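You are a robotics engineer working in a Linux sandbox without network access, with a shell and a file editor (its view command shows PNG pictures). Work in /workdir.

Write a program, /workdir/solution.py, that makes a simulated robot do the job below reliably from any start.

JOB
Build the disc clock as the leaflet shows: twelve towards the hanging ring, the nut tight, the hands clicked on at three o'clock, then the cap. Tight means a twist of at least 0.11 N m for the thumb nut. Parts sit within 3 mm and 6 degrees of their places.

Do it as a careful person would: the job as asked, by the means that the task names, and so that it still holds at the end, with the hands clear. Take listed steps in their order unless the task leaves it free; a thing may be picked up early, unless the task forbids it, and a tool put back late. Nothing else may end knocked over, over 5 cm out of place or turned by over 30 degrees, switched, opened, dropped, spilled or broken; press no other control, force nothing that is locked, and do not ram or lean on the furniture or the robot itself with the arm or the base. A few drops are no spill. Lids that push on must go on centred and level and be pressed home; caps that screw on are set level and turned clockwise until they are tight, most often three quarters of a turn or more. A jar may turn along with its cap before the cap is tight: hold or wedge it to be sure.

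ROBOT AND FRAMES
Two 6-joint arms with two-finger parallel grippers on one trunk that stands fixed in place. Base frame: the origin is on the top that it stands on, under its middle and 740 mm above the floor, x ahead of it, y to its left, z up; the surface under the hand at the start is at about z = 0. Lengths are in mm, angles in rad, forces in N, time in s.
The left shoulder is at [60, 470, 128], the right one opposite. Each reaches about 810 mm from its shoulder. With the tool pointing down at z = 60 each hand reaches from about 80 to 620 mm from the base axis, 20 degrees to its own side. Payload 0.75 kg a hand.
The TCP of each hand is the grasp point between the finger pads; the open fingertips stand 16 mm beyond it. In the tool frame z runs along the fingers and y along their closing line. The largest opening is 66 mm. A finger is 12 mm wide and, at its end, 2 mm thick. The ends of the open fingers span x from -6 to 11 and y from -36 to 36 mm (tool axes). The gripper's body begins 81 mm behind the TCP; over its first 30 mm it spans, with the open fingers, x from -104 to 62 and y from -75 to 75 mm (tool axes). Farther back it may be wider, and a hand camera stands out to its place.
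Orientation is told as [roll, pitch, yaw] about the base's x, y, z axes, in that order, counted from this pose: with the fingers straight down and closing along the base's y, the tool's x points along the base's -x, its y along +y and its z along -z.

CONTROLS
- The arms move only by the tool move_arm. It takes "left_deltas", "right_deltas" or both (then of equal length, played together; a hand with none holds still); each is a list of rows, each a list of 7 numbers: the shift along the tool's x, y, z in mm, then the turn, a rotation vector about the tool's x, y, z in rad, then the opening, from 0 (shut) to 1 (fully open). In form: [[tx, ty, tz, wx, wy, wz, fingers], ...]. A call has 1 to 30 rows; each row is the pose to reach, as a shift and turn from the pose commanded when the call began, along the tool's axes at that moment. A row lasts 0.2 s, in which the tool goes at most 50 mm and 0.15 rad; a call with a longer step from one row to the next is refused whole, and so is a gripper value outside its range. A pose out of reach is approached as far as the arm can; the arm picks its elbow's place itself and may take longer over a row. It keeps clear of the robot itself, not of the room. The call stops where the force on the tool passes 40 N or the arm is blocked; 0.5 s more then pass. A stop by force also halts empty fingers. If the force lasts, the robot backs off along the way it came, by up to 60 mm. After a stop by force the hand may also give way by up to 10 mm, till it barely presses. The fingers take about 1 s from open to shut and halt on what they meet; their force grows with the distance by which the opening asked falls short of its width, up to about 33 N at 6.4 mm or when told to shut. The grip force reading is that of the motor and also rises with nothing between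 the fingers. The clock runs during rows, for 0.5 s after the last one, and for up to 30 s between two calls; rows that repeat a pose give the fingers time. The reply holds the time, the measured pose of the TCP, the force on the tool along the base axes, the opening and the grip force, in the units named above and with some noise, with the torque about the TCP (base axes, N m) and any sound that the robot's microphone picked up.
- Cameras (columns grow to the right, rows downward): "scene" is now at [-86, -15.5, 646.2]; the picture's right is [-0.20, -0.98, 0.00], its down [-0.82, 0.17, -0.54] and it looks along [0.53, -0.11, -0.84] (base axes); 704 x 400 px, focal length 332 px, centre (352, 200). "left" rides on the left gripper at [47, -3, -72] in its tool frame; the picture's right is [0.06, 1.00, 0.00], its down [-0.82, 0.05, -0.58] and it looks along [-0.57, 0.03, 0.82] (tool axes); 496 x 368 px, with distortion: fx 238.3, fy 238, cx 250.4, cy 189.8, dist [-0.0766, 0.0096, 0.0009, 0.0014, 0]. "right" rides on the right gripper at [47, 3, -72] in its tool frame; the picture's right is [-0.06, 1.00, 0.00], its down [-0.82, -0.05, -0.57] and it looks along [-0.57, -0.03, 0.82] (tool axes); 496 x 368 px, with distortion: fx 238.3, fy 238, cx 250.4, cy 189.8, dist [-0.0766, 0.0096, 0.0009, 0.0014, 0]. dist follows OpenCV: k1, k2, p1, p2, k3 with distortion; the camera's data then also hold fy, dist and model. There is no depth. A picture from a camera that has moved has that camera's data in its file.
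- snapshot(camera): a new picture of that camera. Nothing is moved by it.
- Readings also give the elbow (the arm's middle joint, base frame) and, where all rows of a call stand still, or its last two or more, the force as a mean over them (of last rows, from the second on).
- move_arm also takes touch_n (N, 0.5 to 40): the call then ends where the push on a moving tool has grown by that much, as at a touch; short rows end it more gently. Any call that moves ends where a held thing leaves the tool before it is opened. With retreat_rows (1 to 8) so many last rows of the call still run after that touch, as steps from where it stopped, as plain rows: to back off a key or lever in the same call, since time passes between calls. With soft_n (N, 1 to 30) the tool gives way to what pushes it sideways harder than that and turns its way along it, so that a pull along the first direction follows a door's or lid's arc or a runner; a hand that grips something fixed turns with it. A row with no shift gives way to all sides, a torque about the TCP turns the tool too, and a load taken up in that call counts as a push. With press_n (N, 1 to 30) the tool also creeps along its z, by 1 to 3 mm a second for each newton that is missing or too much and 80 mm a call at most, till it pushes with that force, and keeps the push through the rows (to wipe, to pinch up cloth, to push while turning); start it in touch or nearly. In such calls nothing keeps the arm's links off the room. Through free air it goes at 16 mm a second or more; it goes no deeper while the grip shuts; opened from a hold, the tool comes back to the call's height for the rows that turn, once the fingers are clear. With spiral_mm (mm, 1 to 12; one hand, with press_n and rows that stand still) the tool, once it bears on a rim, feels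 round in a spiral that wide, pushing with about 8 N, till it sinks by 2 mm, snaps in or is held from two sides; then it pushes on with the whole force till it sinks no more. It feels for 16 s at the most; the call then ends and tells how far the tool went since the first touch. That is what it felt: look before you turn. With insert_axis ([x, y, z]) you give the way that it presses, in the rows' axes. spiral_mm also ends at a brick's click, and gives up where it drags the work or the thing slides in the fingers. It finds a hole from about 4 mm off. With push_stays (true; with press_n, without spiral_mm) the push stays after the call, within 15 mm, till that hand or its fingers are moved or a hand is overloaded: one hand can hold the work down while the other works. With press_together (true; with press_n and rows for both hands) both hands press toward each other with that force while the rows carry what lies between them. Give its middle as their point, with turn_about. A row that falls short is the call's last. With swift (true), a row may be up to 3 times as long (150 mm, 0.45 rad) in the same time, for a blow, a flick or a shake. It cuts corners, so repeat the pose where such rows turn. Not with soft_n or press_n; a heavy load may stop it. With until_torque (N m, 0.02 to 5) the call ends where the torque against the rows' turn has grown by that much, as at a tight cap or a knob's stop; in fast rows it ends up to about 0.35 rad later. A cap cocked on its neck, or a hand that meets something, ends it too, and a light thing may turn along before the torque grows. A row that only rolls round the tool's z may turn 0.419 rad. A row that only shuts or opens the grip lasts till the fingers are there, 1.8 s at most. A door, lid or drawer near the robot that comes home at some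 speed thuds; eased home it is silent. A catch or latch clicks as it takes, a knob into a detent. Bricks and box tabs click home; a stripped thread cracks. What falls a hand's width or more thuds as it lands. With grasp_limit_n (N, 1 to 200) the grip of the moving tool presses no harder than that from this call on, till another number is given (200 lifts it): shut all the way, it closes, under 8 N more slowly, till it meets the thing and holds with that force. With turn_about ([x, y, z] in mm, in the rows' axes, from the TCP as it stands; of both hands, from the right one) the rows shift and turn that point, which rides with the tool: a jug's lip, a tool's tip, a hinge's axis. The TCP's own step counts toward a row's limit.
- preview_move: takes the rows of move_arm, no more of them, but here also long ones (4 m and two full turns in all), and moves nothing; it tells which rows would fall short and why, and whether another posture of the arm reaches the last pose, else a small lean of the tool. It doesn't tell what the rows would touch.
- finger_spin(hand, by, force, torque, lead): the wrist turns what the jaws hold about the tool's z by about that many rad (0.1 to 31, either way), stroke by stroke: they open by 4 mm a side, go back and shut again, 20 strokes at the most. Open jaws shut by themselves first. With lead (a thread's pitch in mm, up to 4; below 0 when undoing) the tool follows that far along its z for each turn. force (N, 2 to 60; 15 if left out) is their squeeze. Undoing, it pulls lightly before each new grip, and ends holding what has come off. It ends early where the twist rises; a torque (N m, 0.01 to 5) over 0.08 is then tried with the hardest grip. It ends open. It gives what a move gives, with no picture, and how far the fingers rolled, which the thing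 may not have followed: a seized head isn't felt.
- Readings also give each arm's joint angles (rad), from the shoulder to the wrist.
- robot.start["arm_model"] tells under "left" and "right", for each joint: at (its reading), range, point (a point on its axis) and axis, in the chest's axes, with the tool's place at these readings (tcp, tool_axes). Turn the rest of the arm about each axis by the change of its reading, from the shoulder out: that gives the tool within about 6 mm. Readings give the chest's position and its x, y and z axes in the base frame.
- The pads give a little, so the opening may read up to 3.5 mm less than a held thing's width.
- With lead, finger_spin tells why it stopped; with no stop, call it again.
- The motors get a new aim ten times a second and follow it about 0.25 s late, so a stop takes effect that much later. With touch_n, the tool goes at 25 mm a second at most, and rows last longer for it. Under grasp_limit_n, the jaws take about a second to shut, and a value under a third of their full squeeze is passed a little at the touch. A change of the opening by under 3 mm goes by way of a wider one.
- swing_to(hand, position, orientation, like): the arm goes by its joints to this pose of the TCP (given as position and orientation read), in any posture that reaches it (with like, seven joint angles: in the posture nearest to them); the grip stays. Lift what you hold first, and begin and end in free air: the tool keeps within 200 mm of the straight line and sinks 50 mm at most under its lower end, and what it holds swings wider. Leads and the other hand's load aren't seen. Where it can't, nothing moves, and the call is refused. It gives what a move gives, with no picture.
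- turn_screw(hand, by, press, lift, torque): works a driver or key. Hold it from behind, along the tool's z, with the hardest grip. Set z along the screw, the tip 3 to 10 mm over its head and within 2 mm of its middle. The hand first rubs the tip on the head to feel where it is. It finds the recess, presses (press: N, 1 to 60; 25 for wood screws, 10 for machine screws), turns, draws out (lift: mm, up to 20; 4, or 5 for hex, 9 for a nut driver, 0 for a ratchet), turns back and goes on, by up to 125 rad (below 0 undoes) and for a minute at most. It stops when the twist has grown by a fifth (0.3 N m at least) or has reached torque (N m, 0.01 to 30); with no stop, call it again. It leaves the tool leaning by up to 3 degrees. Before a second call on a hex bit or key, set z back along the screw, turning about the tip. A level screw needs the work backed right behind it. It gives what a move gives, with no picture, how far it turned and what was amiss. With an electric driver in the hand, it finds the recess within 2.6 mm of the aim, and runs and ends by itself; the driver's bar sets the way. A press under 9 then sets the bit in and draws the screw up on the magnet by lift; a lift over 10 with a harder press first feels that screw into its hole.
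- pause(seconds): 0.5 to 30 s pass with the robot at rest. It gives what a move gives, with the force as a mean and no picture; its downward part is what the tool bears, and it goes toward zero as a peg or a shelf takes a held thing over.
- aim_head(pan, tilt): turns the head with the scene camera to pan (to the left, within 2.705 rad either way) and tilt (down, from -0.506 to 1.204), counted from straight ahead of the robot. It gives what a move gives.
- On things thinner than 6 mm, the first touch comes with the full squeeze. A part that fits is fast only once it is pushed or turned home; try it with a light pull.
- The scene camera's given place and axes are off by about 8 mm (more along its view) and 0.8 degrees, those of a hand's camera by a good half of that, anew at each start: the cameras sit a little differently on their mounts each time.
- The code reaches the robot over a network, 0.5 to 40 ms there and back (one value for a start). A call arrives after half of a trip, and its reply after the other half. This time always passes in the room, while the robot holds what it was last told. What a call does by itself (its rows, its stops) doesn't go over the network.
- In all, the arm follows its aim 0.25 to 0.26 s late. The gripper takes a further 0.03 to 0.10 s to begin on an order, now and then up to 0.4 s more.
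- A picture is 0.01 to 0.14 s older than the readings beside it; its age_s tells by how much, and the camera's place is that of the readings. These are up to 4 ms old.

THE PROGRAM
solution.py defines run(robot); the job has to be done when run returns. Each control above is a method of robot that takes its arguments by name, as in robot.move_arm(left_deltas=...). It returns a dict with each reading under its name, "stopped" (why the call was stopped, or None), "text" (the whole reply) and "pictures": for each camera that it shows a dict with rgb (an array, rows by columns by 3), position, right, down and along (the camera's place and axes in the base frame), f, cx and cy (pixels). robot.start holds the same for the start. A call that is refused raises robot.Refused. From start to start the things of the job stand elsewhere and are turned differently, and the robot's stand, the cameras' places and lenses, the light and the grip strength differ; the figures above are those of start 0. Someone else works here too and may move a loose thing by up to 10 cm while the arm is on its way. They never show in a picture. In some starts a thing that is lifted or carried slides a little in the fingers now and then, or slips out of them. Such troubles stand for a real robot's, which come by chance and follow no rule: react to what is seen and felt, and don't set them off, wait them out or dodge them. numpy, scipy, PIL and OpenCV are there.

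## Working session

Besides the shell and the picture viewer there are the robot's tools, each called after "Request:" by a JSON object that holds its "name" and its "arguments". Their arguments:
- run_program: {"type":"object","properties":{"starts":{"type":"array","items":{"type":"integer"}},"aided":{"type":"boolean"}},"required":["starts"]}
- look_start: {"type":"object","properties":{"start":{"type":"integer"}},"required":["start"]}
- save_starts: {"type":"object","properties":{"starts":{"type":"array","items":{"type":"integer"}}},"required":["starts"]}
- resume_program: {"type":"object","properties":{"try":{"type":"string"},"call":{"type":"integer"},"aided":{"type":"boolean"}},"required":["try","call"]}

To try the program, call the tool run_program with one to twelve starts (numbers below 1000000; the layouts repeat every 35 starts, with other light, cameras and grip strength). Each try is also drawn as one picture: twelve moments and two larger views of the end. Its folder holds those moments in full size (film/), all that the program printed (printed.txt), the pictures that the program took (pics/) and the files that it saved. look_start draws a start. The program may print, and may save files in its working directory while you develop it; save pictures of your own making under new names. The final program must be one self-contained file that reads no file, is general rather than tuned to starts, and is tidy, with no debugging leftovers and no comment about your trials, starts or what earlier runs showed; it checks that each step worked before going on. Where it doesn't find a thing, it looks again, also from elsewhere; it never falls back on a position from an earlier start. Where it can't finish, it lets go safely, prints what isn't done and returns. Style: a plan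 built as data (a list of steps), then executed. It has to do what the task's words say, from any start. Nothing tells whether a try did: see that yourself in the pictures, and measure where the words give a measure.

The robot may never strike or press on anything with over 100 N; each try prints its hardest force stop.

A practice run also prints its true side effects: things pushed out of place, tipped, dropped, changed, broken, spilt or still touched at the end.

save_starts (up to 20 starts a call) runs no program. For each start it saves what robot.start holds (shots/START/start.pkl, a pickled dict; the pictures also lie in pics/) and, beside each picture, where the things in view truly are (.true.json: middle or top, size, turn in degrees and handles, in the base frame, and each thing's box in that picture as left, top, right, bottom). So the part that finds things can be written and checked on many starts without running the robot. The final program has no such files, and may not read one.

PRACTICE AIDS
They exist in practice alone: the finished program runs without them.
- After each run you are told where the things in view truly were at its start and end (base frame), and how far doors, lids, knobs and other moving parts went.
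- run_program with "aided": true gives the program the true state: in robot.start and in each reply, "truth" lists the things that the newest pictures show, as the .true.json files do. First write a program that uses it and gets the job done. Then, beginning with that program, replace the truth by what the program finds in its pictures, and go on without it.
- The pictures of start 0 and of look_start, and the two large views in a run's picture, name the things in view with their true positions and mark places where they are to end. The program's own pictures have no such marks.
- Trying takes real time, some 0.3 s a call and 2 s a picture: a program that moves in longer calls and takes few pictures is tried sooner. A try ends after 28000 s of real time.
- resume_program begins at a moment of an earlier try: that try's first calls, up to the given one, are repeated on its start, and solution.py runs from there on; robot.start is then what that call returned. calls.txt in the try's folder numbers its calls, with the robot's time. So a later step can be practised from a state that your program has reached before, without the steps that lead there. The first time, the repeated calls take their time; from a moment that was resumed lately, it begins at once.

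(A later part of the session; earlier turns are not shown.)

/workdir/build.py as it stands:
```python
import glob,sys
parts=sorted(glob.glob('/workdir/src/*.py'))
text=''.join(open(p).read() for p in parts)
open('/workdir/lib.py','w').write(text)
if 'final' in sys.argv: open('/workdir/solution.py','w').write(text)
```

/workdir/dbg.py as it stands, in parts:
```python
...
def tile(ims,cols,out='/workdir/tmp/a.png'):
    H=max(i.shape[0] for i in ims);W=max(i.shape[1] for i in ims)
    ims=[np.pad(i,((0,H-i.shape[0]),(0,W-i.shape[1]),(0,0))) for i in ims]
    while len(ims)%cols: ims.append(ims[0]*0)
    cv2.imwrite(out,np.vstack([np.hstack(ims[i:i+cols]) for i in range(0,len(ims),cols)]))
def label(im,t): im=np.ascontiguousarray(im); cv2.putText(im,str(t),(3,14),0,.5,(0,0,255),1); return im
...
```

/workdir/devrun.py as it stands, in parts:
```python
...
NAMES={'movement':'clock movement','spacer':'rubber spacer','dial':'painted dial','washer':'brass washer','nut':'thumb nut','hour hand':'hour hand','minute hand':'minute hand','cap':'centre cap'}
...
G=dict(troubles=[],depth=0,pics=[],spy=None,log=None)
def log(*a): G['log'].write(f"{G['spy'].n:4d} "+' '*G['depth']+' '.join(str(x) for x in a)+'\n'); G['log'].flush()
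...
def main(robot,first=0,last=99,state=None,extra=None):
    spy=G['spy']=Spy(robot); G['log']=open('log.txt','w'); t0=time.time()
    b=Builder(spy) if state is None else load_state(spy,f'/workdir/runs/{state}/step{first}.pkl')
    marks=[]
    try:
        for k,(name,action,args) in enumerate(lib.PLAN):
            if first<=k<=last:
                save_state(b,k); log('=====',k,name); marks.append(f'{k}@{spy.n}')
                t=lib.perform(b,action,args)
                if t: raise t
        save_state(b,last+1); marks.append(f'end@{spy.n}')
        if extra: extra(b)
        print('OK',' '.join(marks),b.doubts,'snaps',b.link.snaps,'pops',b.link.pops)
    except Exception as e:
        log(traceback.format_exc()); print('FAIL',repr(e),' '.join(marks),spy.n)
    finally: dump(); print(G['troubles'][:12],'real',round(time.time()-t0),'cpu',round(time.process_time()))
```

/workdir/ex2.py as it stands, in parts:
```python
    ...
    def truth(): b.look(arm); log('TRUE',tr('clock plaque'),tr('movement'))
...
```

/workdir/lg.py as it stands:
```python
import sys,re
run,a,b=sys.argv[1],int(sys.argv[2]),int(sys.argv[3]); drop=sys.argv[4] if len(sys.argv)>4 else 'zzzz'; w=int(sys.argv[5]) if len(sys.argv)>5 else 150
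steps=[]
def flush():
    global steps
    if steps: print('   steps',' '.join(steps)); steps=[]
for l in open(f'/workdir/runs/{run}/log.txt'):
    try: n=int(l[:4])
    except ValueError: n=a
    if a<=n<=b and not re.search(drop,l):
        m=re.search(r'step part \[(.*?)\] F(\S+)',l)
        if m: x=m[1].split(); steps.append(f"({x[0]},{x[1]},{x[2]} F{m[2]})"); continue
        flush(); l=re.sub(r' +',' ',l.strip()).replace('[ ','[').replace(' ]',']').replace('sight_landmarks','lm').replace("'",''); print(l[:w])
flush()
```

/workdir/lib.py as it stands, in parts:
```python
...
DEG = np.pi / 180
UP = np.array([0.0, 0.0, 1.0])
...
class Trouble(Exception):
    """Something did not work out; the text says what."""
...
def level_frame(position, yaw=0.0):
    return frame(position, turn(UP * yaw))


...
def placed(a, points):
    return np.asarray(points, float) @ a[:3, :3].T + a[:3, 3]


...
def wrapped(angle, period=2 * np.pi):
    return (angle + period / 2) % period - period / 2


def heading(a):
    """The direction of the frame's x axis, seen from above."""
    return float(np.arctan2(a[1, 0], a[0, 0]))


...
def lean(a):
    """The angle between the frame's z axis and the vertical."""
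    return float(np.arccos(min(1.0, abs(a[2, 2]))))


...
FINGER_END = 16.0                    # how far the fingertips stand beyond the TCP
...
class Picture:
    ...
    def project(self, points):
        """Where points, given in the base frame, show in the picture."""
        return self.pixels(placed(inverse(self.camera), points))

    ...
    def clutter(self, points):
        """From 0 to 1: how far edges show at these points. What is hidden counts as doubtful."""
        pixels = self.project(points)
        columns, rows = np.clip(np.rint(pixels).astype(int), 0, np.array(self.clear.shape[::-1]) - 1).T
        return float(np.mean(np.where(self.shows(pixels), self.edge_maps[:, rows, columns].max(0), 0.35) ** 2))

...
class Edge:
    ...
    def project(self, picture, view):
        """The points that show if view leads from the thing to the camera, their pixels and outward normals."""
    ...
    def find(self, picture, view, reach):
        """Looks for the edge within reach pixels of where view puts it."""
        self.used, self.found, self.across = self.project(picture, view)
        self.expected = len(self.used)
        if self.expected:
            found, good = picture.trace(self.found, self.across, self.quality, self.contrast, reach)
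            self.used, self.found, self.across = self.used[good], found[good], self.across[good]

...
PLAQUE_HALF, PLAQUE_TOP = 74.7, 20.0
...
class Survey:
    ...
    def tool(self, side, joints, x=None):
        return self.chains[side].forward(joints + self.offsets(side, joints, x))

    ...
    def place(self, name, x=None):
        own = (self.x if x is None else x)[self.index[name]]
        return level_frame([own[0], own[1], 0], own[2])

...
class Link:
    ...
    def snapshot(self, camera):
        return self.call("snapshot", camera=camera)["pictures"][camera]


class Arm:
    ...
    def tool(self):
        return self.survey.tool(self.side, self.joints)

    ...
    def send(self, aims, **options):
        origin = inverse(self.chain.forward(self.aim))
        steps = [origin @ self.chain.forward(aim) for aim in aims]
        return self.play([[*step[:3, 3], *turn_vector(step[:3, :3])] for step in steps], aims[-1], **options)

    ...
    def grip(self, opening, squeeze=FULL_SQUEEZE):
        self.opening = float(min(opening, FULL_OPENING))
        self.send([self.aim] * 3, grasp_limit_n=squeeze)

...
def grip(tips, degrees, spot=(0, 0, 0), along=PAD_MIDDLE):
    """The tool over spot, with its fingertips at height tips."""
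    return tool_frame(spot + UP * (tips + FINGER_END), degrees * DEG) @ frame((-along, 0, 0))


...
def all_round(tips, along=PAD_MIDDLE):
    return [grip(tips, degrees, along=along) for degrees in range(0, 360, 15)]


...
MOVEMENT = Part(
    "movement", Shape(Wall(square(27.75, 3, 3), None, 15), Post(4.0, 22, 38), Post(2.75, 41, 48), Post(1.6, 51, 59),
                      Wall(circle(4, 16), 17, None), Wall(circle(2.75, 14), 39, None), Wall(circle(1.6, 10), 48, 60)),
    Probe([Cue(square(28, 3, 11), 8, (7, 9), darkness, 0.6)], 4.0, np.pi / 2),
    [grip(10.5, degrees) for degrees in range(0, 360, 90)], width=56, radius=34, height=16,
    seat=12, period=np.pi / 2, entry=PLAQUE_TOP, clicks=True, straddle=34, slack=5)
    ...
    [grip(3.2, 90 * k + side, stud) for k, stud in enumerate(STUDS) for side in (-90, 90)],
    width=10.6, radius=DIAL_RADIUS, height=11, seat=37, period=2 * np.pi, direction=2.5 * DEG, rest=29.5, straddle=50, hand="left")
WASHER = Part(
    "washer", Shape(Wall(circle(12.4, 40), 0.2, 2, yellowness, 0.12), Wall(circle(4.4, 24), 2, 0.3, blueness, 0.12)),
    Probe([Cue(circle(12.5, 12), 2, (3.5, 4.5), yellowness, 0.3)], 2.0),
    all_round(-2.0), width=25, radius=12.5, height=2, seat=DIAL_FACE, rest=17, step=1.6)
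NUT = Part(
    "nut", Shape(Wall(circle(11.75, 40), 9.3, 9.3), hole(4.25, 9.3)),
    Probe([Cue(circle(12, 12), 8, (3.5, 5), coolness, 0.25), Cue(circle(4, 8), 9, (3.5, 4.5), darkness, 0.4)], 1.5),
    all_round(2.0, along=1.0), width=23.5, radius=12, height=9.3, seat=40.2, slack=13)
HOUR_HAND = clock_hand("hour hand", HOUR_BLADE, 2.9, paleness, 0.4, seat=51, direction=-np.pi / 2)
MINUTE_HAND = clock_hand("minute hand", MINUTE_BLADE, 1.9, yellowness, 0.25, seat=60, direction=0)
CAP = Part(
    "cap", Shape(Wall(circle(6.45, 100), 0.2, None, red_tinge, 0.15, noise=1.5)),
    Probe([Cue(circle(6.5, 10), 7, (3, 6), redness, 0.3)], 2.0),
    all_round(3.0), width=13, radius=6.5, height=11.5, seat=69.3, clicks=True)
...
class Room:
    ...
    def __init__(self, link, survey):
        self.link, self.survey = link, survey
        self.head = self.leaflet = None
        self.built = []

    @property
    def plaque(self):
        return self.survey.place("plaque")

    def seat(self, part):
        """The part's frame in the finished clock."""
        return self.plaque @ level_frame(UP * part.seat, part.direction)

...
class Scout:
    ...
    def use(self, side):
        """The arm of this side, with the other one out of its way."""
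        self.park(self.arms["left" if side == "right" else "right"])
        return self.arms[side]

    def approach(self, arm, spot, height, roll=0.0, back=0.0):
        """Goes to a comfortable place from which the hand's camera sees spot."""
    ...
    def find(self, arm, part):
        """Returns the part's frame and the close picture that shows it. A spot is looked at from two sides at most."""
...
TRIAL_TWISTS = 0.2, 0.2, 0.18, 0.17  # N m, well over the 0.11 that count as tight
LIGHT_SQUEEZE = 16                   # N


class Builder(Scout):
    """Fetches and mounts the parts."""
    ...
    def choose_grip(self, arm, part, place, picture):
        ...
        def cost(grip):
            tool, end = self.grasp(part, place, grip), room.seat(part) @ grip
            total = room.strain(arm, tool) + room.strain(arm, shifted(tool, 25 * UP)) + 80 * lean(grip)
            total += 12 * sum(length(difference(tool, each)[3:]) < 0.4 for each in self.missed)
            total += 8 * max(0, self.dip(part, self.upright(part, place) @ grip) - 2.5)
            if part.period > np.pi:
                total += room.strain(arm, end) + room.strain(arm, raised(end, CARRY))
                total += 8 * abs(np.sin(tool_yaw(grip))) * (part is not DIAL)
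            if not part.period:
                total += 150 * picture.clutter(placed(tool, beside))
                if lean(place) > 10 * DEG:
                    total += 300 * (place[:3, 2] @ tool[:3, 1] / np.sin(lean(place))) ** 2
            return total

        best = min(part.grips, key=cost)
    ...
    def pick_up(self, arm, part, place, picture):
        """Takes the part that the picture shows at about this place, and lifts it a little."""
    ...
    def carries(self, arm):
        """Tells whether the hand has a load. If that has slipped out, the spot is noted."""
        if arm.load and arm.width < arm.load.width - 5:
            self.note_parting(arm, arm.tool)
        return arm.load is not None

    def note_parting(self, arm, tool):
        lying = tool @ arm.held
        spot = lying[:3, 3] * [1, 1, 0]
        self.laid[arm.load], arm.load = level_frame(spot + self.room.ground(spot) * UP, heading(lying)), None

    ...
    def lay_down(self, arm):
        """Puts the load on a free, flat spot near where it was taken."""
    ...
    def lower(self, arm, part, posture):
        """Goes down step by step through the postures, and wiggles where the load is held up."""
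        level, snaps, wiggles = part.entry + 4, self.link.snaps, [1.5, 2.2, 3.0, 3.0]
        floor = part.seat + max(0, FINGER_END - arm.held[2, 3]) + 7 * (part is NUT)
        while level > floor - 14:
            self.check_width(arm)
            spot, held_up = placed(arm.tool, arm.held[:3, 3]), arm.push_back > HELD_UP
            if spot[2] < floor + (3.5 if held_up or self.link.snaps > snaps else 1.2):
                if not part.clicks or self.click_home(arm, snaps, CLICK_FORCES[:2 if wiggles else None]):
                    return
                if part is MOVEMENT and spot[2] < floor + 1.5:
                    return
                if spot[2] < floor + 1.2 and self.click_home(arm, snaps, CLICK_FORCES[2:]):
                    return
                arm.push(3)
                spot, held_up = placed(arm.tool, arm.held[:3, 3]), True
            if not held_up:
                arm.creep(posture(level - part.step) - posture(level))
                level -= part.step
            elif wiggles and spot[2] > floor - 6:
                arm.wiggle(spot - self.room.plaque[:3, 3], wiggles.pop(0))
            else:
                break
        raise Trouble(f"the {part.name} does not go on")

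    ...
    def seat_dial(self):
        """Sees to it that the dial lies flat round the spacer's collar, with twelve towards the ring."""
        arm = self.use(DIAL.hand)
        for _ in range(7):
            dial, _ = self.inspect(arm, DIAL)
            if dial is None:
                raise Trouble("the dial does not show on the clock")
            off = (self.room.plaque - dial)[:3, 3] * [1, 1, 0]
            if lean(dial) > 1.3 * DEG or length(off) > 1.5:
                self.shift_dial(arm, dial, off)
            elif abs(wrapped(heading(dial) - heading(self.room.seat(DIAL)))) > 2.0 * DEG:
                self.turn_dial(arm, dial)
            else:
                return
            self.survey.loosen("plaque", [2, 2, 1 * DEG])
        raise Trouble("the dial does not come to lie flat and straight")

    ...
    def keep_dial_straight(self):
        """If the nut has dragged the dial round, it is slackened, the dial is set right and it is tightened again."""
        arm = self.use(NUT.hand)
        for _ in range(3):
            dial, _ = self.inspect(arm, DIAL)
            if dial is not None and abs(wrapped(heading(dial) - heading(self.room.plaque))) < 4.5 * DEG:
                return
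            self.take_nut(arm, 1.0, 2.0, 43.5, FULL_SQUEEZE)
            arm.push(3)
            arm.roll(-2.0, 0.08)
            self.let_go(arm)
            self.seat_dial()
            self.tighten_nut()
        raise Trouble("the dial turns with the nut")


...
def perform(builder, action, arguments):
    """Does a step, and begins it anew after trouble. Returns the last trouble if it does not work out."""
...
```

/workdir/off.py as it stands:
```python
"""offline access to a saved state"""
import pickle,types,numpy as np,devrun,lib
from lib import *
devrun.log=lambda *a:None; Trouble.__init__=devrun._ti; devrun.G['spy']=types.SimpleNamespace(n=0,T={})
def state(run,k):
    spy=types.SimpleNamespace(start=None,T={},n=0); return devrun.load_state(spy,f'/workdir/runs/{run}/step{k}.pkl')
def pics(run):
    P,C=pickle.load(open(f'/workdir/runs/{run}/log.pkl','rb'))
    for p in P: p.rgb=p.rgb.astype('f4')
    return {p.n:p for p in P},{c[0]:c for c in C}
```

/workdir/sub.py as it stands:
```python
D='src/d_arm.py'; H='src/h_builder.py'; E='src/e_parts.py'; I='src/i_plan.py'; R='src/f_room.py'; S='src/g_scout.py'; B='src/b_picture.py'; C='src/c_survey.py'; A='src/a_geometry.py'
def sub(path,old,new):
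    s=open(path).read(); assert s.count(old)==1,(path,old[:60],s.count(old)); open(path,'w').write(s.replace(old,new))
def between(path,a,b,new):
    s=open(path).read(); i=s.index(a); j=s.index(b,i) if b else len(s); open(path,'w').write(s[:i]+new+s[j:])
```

```bash
cd /workdir && python3 - <<'E'
from sub import *
sub(E,"[grip(10.5, degrees) for degrees in range(0, 360, 90)]","[grip(6.0, degrees) for degrees in range(0, 360, 90)]")
sub(E,"direction=2.5 * DEG","direction=3.2 * DEG")
sub(E,"    all_round(-2.0), width=25","    all_round(-3.5), width=25")
sub(H,'''            if not part.period:
                total += 150 * picture.clutter(placed(tool, beside))
                if lean(place) > 10 * DEG:
                    total += 300 * (place[:3, 2] @ tool[:3, 1] / np.sin(lean(place))) ** 2
''','''            else:
                total += 150 * picture.clutter(placed(tool, beside))
            if not part.period and lean(place) > 10 * DEG:
                total += 300 * (place[:3, 2] @ tool[:3, 1] / np.sin(lean(place))) ** 2
''')
sub(H,'''        floor = part.seat + max(0, FINGER_END - arm.held[2, 3]) + 7 * (part is NUT)
''','''        ground = PLAQUE_TOP if part is MOVEMENT else part.seat
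        floor = max(part.seat, ground + FINGER_END - arm.held[2, 3]) + 7 * (part is NUT)
        gate = POCKET_NECK if part is MOVEMENT else floor + 3.5
''')
sub(H,"            if spot[2] < floor + (3.5 if held_up or self.link.snaps > snaps else 1.2):","            if spot[2] < (gate if held_up or self.link.snaps > snaps else floor + 1.2):")
sub(H,"                if part is MOVEMENT and spot[2] < floor + 1.5:\n","                if part is MOVEMENT and spot[2] < floor + 2:\n")
sub(H,"LIGHT_SQUEEZE = 16                   # N\n","LIGHT_SQUEEZE = 16                   # N\nPOCKET_NECK = 16.5                   # below this height the movement is past the pocket's bevelled rim\n")
sub(R,'''        self.built = []
''','''        self.built = []
        self.skew = 0.0              # by which the hands are turned to suit the dial as it has come to lie
''')
sub(R,"level_frame(UP * part.seat, part.direction)","level_frame(UP * part.seat, part.direction + self.skew * (part.seat > NUT.seat))")
sub(H,'''            if dial is not None and abs(wrapped(heading(dial) - heading(self.room.plaque))) < 4.5 * DEG:
                return
''','''            if dial is None:
                raise Trouble("the dial does not show on the clock")
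            skew = wrapped(heading(dial) - heading(self.room.plaque))
            if abs(skew) < 4.5 * DEG:
                self.room.skew = skew / 2
                return
''')
E
python3 build.py; cat > ex7.py <<'E'
"""drop test: take a part, let it fall on its way to the clock, and see whether it is taken again"""
import sys; sys.path.insert(0,'/workdir')
import devrun,lib,numpy as np
from lib import *
from devrun import log,G,NAMES
def drops(parts,cycles,seed=0):
    def extra(b):
        rng=np.random.default_rng(seed); res=[]
        for part in parts:
            arm=b.use(part.hand)
            def fetch(b):
                if not b.carries(arm): b.pick_up(arm,part,*b.find(arm,part))
            home=None
            for k in range(cycles+1):
                n=G['spy'].n; log('=====',part.name,k)
                t=lib.perform(b,fetch,())
                if k: res.append(f"{part.name}{k}@{n} {where} {'FAIL' if t else 'ok'} {G['spy'].n-n}"); print(res[-1])
                if t: 
                    lib.perform(b,Builder.recover,()); break
                if k==cycles: b.lay_down(arm); break
                home=arm.tool[:3,3] if home is None else home
                u=rng.uniform(0.1,0.85); spot=home*(1-u)+u*b.room.plaque[:3,3]
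                b.approach(arm,spot,rng.uniform(95,114),arm.joints[5])
                arm.opening=min(66,part.width+6); arm.send([arm.aim]*4); b.note_parting(arm,arm.tool); arm.opening=66; arm.send([arm.aim]*4)
                for cam in ('scene',arm.side): b.link.snapshot(cam)
                t=G['spy'].T[NAMES[part.name]]; where=f"from {arm.tool[:2,3].round()} to {t['centre']} t{t['tilt']}"
    return extra
E
cat > solution.py <<'E'
import sys; sys.path.insert(0,'/workdir')
import devrun,lib,ex7
from lib import *
lib.ATTEMPTS=3
def run(robot):
    k=round(robot.start['left_position'][1])
    devrun.main(robot,0,8,None,ex7.drops([WASHER,NUT,HOUR_HAND,MINUTE_HAND,CAP],3,k))
E
```

```text
(no output)
```

Request:
{"name": "run_program", "arguments": {"starts": [49,50,54], "aided": true}}

```text
start 49: the program ran to its end; ended at 1223 s after 643 calls; force stops 0; side effects: none; picture: runs/043_start49/film.png
truly, at the start (base frame, mm): clock plaque middle [235.0, 55.0, 10.0], turned 90.0 degrees; rubber spacer middle [365.0, -289.0, 5.0], turned 27.0 degrees; painted dial middle [157.0, 270.0, 35.0], turned -84.0 degrees; brass washer middle [273.0, -238.0, 18.0], turned -85.0 degrees; clock movement middle [270.0, -362.0, 31.0], turned -62.0 degrees; thumb nut middle [213.0, -243.0, 14.0], turned -85.0 degrees; hour hand middle [133.0, -183.0, 21.0], turned -85.0 degrees; minute hand middle [136.0, -113.0, 21.0], turned -85.0 degrees; clock leaflet middle [433.0, 20.0, 133.0], turned -90.0 degrees; clock parts board middle [192.0, -169.0, 12.0], turned -85.0 degrees; dial rest middle [157.0, 270.0, 18.0], turned -109.0 degrees
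truly, at the end (base frame, mm): clock plaque middle [240.0, 50.0, 10.0], turned 93.0 degrees; rubber spacer middle [249.0, 50.0, 34.0], turned 85.0 degrees; painted dial middle [249.0, 53.0, 43.0], turned 88.0 degrees; brass washer middle [149.0, -10.0, 1.0], turned -12.0 degrees; clock movement middle [249.0, 51.0, 43.0], turned 3.0 degrees; thumb nut middle [233.0, -222.0, 14.0], turned -114.0 degrees; hour hand middle [223.0, -42.0, 4.0], turned 172.0 degrees; minute hand middle [229.0, -10.0, 25.0], turned 123.0 degrees; centre cap middle [216.0, -130.0, 15.0], turned -170.0 degrees; clock parts board middle [192.0, -170.0, 12.0], turned -85.0 degrees; clock leaflet middle [433.0, 20.0, 133.0], turned -90.0 degrees; dial rest middle [157.0, 271.0, 18.0], turned -109.0 degrees
washer1@201 from [247. -14.] to [242.0, -23.0, 21.0] t180 ok 11
washer2@217 from [ 266. -149.] to [265.0, -155.0, 10.0] t180 ok 12
washer3@234 from [246.  -6.] to [262.0, -40.0, 1.0] t0 ok 38
nut1@302 from [234. -71.] to [234.0, -74.0, 14.0] t0 ok 14
nut2@321 from [231. -97.] to [229.0, -102.0, 14.0] t0 ok 13
nut3@339 from [236. -16.] to [236.0, -19.0, 25.0] t0 ok 14
hour hand1@384 from [213. -14.] to [223.0, -42.0, 4.0] t180 FAIL 46
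minute hand1@452 from [200.  -5.] to [229.0, -10.0, 25.0] t90 FAIL 111
cap1@582 from [ 208. -153.] to [208.0, -159.0, 15.0] t0 ok 14
cap2@601 from [219. -94.] to [217.0, -98.0, 15.0] t0 ok 13
cap3@619 from [ 216. -119.] to [212.0, -121.0, 15.0] t0 ok 13
OK 0@0 1@4 2@12 3@20 4@30 5@30 6@74 7@128 8@174 end@182 [] snaps 1 pops 0
['251:the fingers did not get hold of the washer', '397:the fingers did not get hold of the hour hand', '415:the fingers did not get hold of the hour hand', '430:the fingers did not get hold of the hour hand', '492:the minute hand is no longer where it was seen', '526:the minute hand is no longer where it was seen', '563:the minute hand is no longer where it was seen'] real 1295 cpu 59

start 50: the program ran to its end; ended at 927 s after 524 calls; force stops 0; side effects: none; picture: runs/043_start50/film.png
truly, at the start (base frame, mm): clock plaque middle [205.0, 45.0, 10.0], turned -19.0 degrees; rubber spacer middle [199.0, -339.0, 5.0], turned -46.0 degrees; painted dial middle [167.0, 244.0, 35.0], turned -61.0 degrees; brass washer middle [273.0, -260.0, 18.0], turned -90.0 degrees; clock movement middle [379.0, -268.0, 31.0], turned 140.0 degrees; thumb nut middle [210.0, -245.0, 14.0], turned 14.0 degrees; hour hand middle [138.0, -194.0, 21.0], turned -90.0 degrees; minute hand middle [147.0, -125.0, 21.0], turned -90.0 degrees; centre cap middle [191.0, -164.0, 15.0], turned -166.0 degrees; clock leaflet middle [437.0, 56.0, 133.0], turned -88.0 degrees; clock parts board middle [198.0, -185.0, 12.0], turned -90.0 degrees; dial rest middle [167.0, 244.0, 18.0], turned -86.0 degrees
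truly, at the end (base frame, mm): clock plaque middle [199.0, 49.0, 10.0], turned -15.0 degrees; rubber spacer middle [197.0, 41.0, 34.0], turned 13.0 degrees; painted dial middle [198.0, 45.0, 43.0], turned -20.0 degrees; brass washer middle [238.0, -216.0, 10.0], turned -87.0 degrees; clock movement middle [196.0, 41.0, 43.0], turned -105.0 degrees; thumb nut middle [244.0, -179.0, 14.0], turned -2.0 degrees; hour hand middle [154.0, -117.0, 13.0], turned -102.0 degrees; minute hand middle [176.0, -74.0, 5.0], turned -176.0 degrees; centre cap middle [251.0, -112.0, 15.0], turned -175.0 degrees; clock parts board middle [198.0, -186.0, 12.0], turned -90.0 degrees; clock leaflet middle [437.0, 56.0, 133.0], turned -88.0 degrees; dial rest middle [165.0, 243.0, 18.0], turned -86.0 degrees
washer1@185 from [ 244. -120.] to [242.0, -123.0, 10.0] t0 ok 12
washer2@202 from [229. -69.] to [224.0, -64.0, 1.0] t0 ok 13
washer3@220 from [219. -24.] to [216.0, -29.0, 21.0] t0 ok 15
nut1@263 from [201. -37.] to [199.0, -35.0, 25.0] t0 ok 12
nut2@280 from [ 204. -123.] to [205.0, -125.0, 14.0] t0 ok 13
nut3@298 from [ 210. -185.] to [208.0, -186.0, 14.0] t0 ok 12
hour hand1@338 from [177. -34.] to [172.0, -77.0, 7.0] t7 ok 12
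hour hand2@355 from [161. -89.] to [160.0, -110.0, 19.0] t17 FAIL 18
minute hand1@391 from [156. -59.] to [175.0, -68.0, 5.0] t90 FAIL 53
cap1@463 from [ 188. -110.] to [185.0, -125.0, 15.0] t0 ok 15
cap2@483 from [191. -63.] to [189.0, -65.0, 6.0] t0 ok 12
cap3@500 from [194. -45.] to [192.0, -51.0, 6.0] t0 ok 14
OK 0@0 1@4 2@12 3@12 4@23 5@23 6@69 7@114 8@158 end@165 [] snaps 1 pops 0
['359:the hour hand is no longer where it was seen', '366:the hour hand is no longer where it was seen', '373:the hour hand is no longer where it was seen', '399:the minute hand is no longer where it was seen', '413:the fingers did not get hold of the minute hand', '444:the minute hand is no longer where it was seen'] real 952 cpu 37

start 54: the program ran to its end; ended at 594 s after 343 calls; force stops 0; side effects: none; picture: runs/043_start54/film.png
truly, at the start (base frame, mm): clock plaque middle [197.0, 55.0, 10.0], turned -69.0 degrees; rubber spacer middle [295.0, -186.0, 14.0], turned 162.0 degrees; painted dial middle [150.0, 263.0, 35.0], turned -54.0 degrees; brass washer middle [273.0, -260.0, 18.0], turned -90.0 degrees; clock movement middle [46.0, -140.0, 31.0], turned 21.0 degrees; thumb nut middle [213.0, -260.0, 14.0], turned -90.0 degrees; hour hand middle [138.0, -194.0, 21.0], turned -90.0 degrees; minute hand middle [147.0, -125.0, 21.0], turned -90.0 degrees; centre cap middle [241.0, -212.0, 15.0], turned 150.0 degrees; clock leaflet middle [441.0, 58.0, 133.0], turned -92.0 degrees; clock parts board middle [198.0, -185.0, 12.0], turned -90.0 degrees; dial rest middle [150.0, 263.0, 18.0], turned -79.0 degrees
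truly, at the end (base frame, mm): clock plaque middle [195.0, 56.0, 10.0], turned -70.0 degrees; rubber spacer middle [186.0, 53.0, 34.0], turned 123.0 degrees; painted dial middle [187.0, 54.0, 43.0], turned -54.0 degrees; brass washer middle [271.0, -106.0, 10.0], turned -44.0 degrees; clock movement middle [186.0, 53.0, 43.0], turned 110.0 degrees; thumb nut middle [228.0, -107.0, 14.0], turned -79.0 degrees; hour hand middle [210.0, -78.0, 12.0], turned -29.0 degrees; minute hand middle [147.0, -125.0, 21.0], turned -90.0 degrees; centre cap middle [241.0, -212.0, 15.0], turned 149.0 degrees; dial rest middle [149.0, 263.0, 18.0], turned -79.0 degrees; white tub middle [170.0, -796.0, 18.0], turned -87.0 degrees; brush box middle [270.0, -723.0, 10.0], turned 1.0 degrees; clock leaflet middle [441.0, 58.0, 133.0], turned -92.0 degrees; clock parts board middle [198.0, -185.0, 12.0], turned -90.0 degrees
washer1@163 from [206. -11.] to [200.0, -18.0, 21.0] t180 ok 16
washer2@184 from [ 264. -218.] to [259.0, -219.0, 10.0] t180 ok 12
washer3@201 from [212. -31.] to [212.0, -47.0, 1.0] t0 ok 13
nut1@242 from [194.  -2.] to [200.0, -65.0, 5.0] t0 ok 17
nut2@264 from [ 213. -196.] to [207.0, -191.0, 14.0] t0 ok 13
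nut3@282 from [ 206. -133.] to [204.0, -131.0, 14.0] t0 ok 12
hour hand1@322 from [172. -39.] to [210.0, -78.0, 12.0] t84 FAIL 15
OK 0@0 1@4 2@12 3@12 4@23 5@23 6@54 7@100 8@142 end@144 [] snaps 1 pops 0
["335:the right arm was stopped (row 9 (row 9: the arm would meet the robot's body; short by 9.0 mm and 0.07 rad))", "336:the right arm was stopped (row 2 (row 2: the arm would meet the robot's body; short by 16.0 mm and 0.105 rad))", "337:the right arm was stopped (row 2 (row 2: the arm would meet the robot's body; short by 15.0 mm and 0.105 rad))", "338:the right arm was stopped (row 2 (row 2: the arm would meet the robot's body; short by 15.0 mm and 0.105 rad))", "339:the right arm was stopped (row 2 (row 2: the arm would meet the robot's body; short by 16.0 mm and 0.105 rad))", "340:the right arm was stopped (row 2 (row 2: the arm would meet the robot's body; short by 15.0 mm and 0.105 rad))", "341:the right arm was stopped (row 2 (row 2: the arm would meet the robot's body; short by 17.0 mm and 0.105 rad))", "342:the right arm was stopped (row 2 (row 2: the arm would meet the robot's body; short by 16.0 mm and 0.105 rad))", "343:the right arm was stopped (row 2 (row 2: the arm would meet the robot's body; short by 15.0 mm and 0.105 rad))"] real 665 cpu 26
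```

```bash
cd /workdir; python3 lg.py 043_start54 322 338 'fit #|sight_land' 190 | head -30; python3 lg.py 043_start50 355 366 'sight_land' 150 | head -50
```

```text
322 ===== hour hand 1
323 travel right [172.7 -40.4 100.] J5 -0.05 err [-0.6 -0. -0.] clr [75. 322. 99. 919.] w65.7
324 search #324 0.58[189. -20.]
324 locate hour hand None <[197.3 -71. -3.] y-29 t84>
324 locate hour hand None <[197.3 -71. -3.] y-29 t84>
325 travel right [167.6 -59.7 140.] J5 -0.05 err [1.2 -0.5 1.2] clr [76. 302. 99. 947.] w65.7
326 search #326 0.58[186. -28.] 0.40[252. -120.]
327 travel right [186. -28. 110.] J5 -0.05 err [1.6 -0.2 0.3] clr [85. 338. 99. 907.] w65.7
328 search #328 0.52[182. -26.]
328 locate hour hand None <[197.3 -71. -3.] y-29 t84>
328 locate hour hand None <[197.3 -71. -3.] y-29 t84>
329 travel right [280. -330. 220.] J5 0.52 err [-1.4 -0.7 -0.2] clr [336. 140. 99. 1067.] w65.7
330 search #330 0.59[150. -540.] 0.45[0. -556.] 0.44[-34. -396.]
331 travel right [189.4 -570.7 100.] J5 -0.04 err [-0.5 2.6 -4.8] clr [514. 42. 99. 915.] w65.7
332 search #332 0.45[144. -556.]
332 locate hour hand None <[197.3 -71. -3.] y-29 t84>
332 locate hour hand None <[197.3 -71. -3.] y-29 t84>
333 travel right [-28.6 -597. 100.] J5 -0.05 err [2. 3.5 -3.6] clr [509. 31. 99. 874.] w65.7
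334 search #334 0.44[-30. -540.]
334 locate hour hand None <[197.3 -71. -3.] y-29 t84>
334 locate hour hand None <[197.3 -71. -3.] y-29 t84>
335 !! right hand out of reach, approached as far as the arm can: row 9 (row 9: the arm would meet the robots body; short by 9.0 mm and 0.07 rad)
335 TROUBLE the right arm was stopped (row 9 (row 9: the arm would meet the robots body; short by 9.0 mm and 0.07 rad))
336 !! right hand out of reach, approached as far as the arm can: row 2 (row 2: the arm would meet the robots body; short by 16.0 mm and 0.105 rad)
336 TROUBLE the right arm was stopped (row 2 (row 2: the arm would meet the robots body; short by 16.0 mm and 0.105 rad))
337 !! right hand out of reach, approached as far as the arm can: row 2 (row 2: the arm would meet the robots body; short by 15.0 mm and 0.105 rad)
337 TROUBLE the right arm was stopped (row 2 (row 2: the arm would meet the robots body; short by 15.0 mm and 0.105 rad))
337 ===== minute hand 0
337 search #4 0.91[124. -126.]
338 !! right hand out of reach, approached as far as the arm can: row 2 (row 2: the arm would meet the robots body; short by 15.0 mm and 0.105 rad)
355 ===== hour hand 2
356 travel right [161.6 -91.8 100.] J5 0.07 err [-1.5 -0.3 -1.1] clr [79. 269. 99. 961.] w66.0
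357 search #357 0.75[162. -92.]
357 fit #357 [161.8 -92.5 8.6] y-92.5 t0.3 q0.72 m0.52 s0
357 fit #357 [161.7 -90.7 10.7] y-90.8 t15.1 q0.72 m0.49 s0
357 fit #357 [160.6 -96. 16.7] y-90.8 t0.1 q0.54 m0.40 s1
357 locate hour hand [161.8 -92.5 8.6] y-92.5 t0.3 <[161. -95.5 9.] y-94 t17> probe 1.00
357 pick_up > hour hand
358 travel right [161.9 -89.5 47.1] J5 -0.15 err [0.5 1.1 -0.] clr [81. 266. 99. 935.] w30.0
359 fit #359 [161.4 -93.5 9.3] y-91.7 t0.2 q0.51 m0.42 s0
359 fit #359 [161.5 -90.1 10.2] y-93.0 t15.9 q0.42 m0.31 s1
359 fit #359 [161.2 -96.8 16.5] y-91.6 t0.2 q0.41 m0.34 s0
359 fit #359 [161.5 -92.9 8.3] y-92.3 t0.4 q0.49 m0.38 s0
359 locate hour hand None <[161. -95.5 9.] y-94 t17>
359 TROUBLE the hour hand is no longer where it was seen
360 go err [0.7 -1.3 1.8] tip [163.2 -89.8 50.8] F-2.1 T-0.04 w30.0
361 travel right [280. -330. 220.] J5 0.63 err [-2.3 -0.6 1.] clr [335. 140. 99. 1068.] w66.0
362 search #362 0.83[156. -92.] 0.61[144. -534.] 0.47[156. -130.]
363 travel right [156. -92. 100.] J5 0.07 err [0.5 -0.2 -2.] clr [76. 268. 99. 960.] w66.0
364 search #364 0.71[160. -94.]
364 fit #364 [161.4 -93.8 8.9] y-90.8 t0.2 q0.74 m0.50 s0
364 fit #364 [161.5 -92. 10.5] y-89.9 t14.9 q0.68 m0.40 s1
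364 fit #364 [160.3 -96.4 16.7] y-91.1 t0.2 q0.59 m0.42 s1
364 locate hour hand [161.4 -93.8 8.9] y-90.8 t0.2 <[161. -95.5 9.] y-94 t17> probe 0.94
364 pick_up > hour hand
365 travel right [161.4 -90.8 47.4] J5 -0.18 err [1.6 0.3 1.] clr [84. 261. 99. 938.] w30.0
366 fit #366 [161.2 -93.7 9.3] y-92.2 t0.1 q0.48 m0.39 s1
366 fit #366 [161.1 -90. 10.8] y-93.9 t15.1 q0.43 m0.32 s2
366 fit #366 [161.1 -97.1 16.4] y-91.9 t0.4 q0.41 m0.34 s1
366 fit #366 [161.2 -93.7 9.1] y-92.3 t0.3 q0.48 m0.38 s1
366 locate hour hand None <[161. -95.5 9.] y-94 t17>
366 TROUBLE the hour hand is no longer where it was seen
```

```bash
cd /workdir && python3 - <<'E'
from off import *
from dbg import *
ims=[]
for run,name,n0,n1 in (('043_start49','hour hand',384,392),('043_start49','minute hand',452,460),('043_start50','hour hand',355,360),('043_start50','minute hand',391,400),('043_start54','hour hand',322,330)):
    P,C=pics(run); k=0
    for n,p in P.items():
        if n0<n<=n1 and p.name=='right' and k<2:
            c=np.array(p.truth[name]['centre'],float); u,v=p.project(c).round().astype(int)
            if not(40<u<456 and 40<v<328): continue
            im=cv2.resize(np.pad(p.rgb[:,:,::-1].astype('u1'),((70,70),(70,70),(0,0)))[v:v+140,u:u+140],None,fx=2.5,fy=2.5,interpolation=cv2.INTER_CUBIC)
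            ims.append(label(im,f"{run[4:]} #{n} t{p.truth[name]['tilt']}")); k+=1
tile(ims,5)
E
```

```text
(no output)
```

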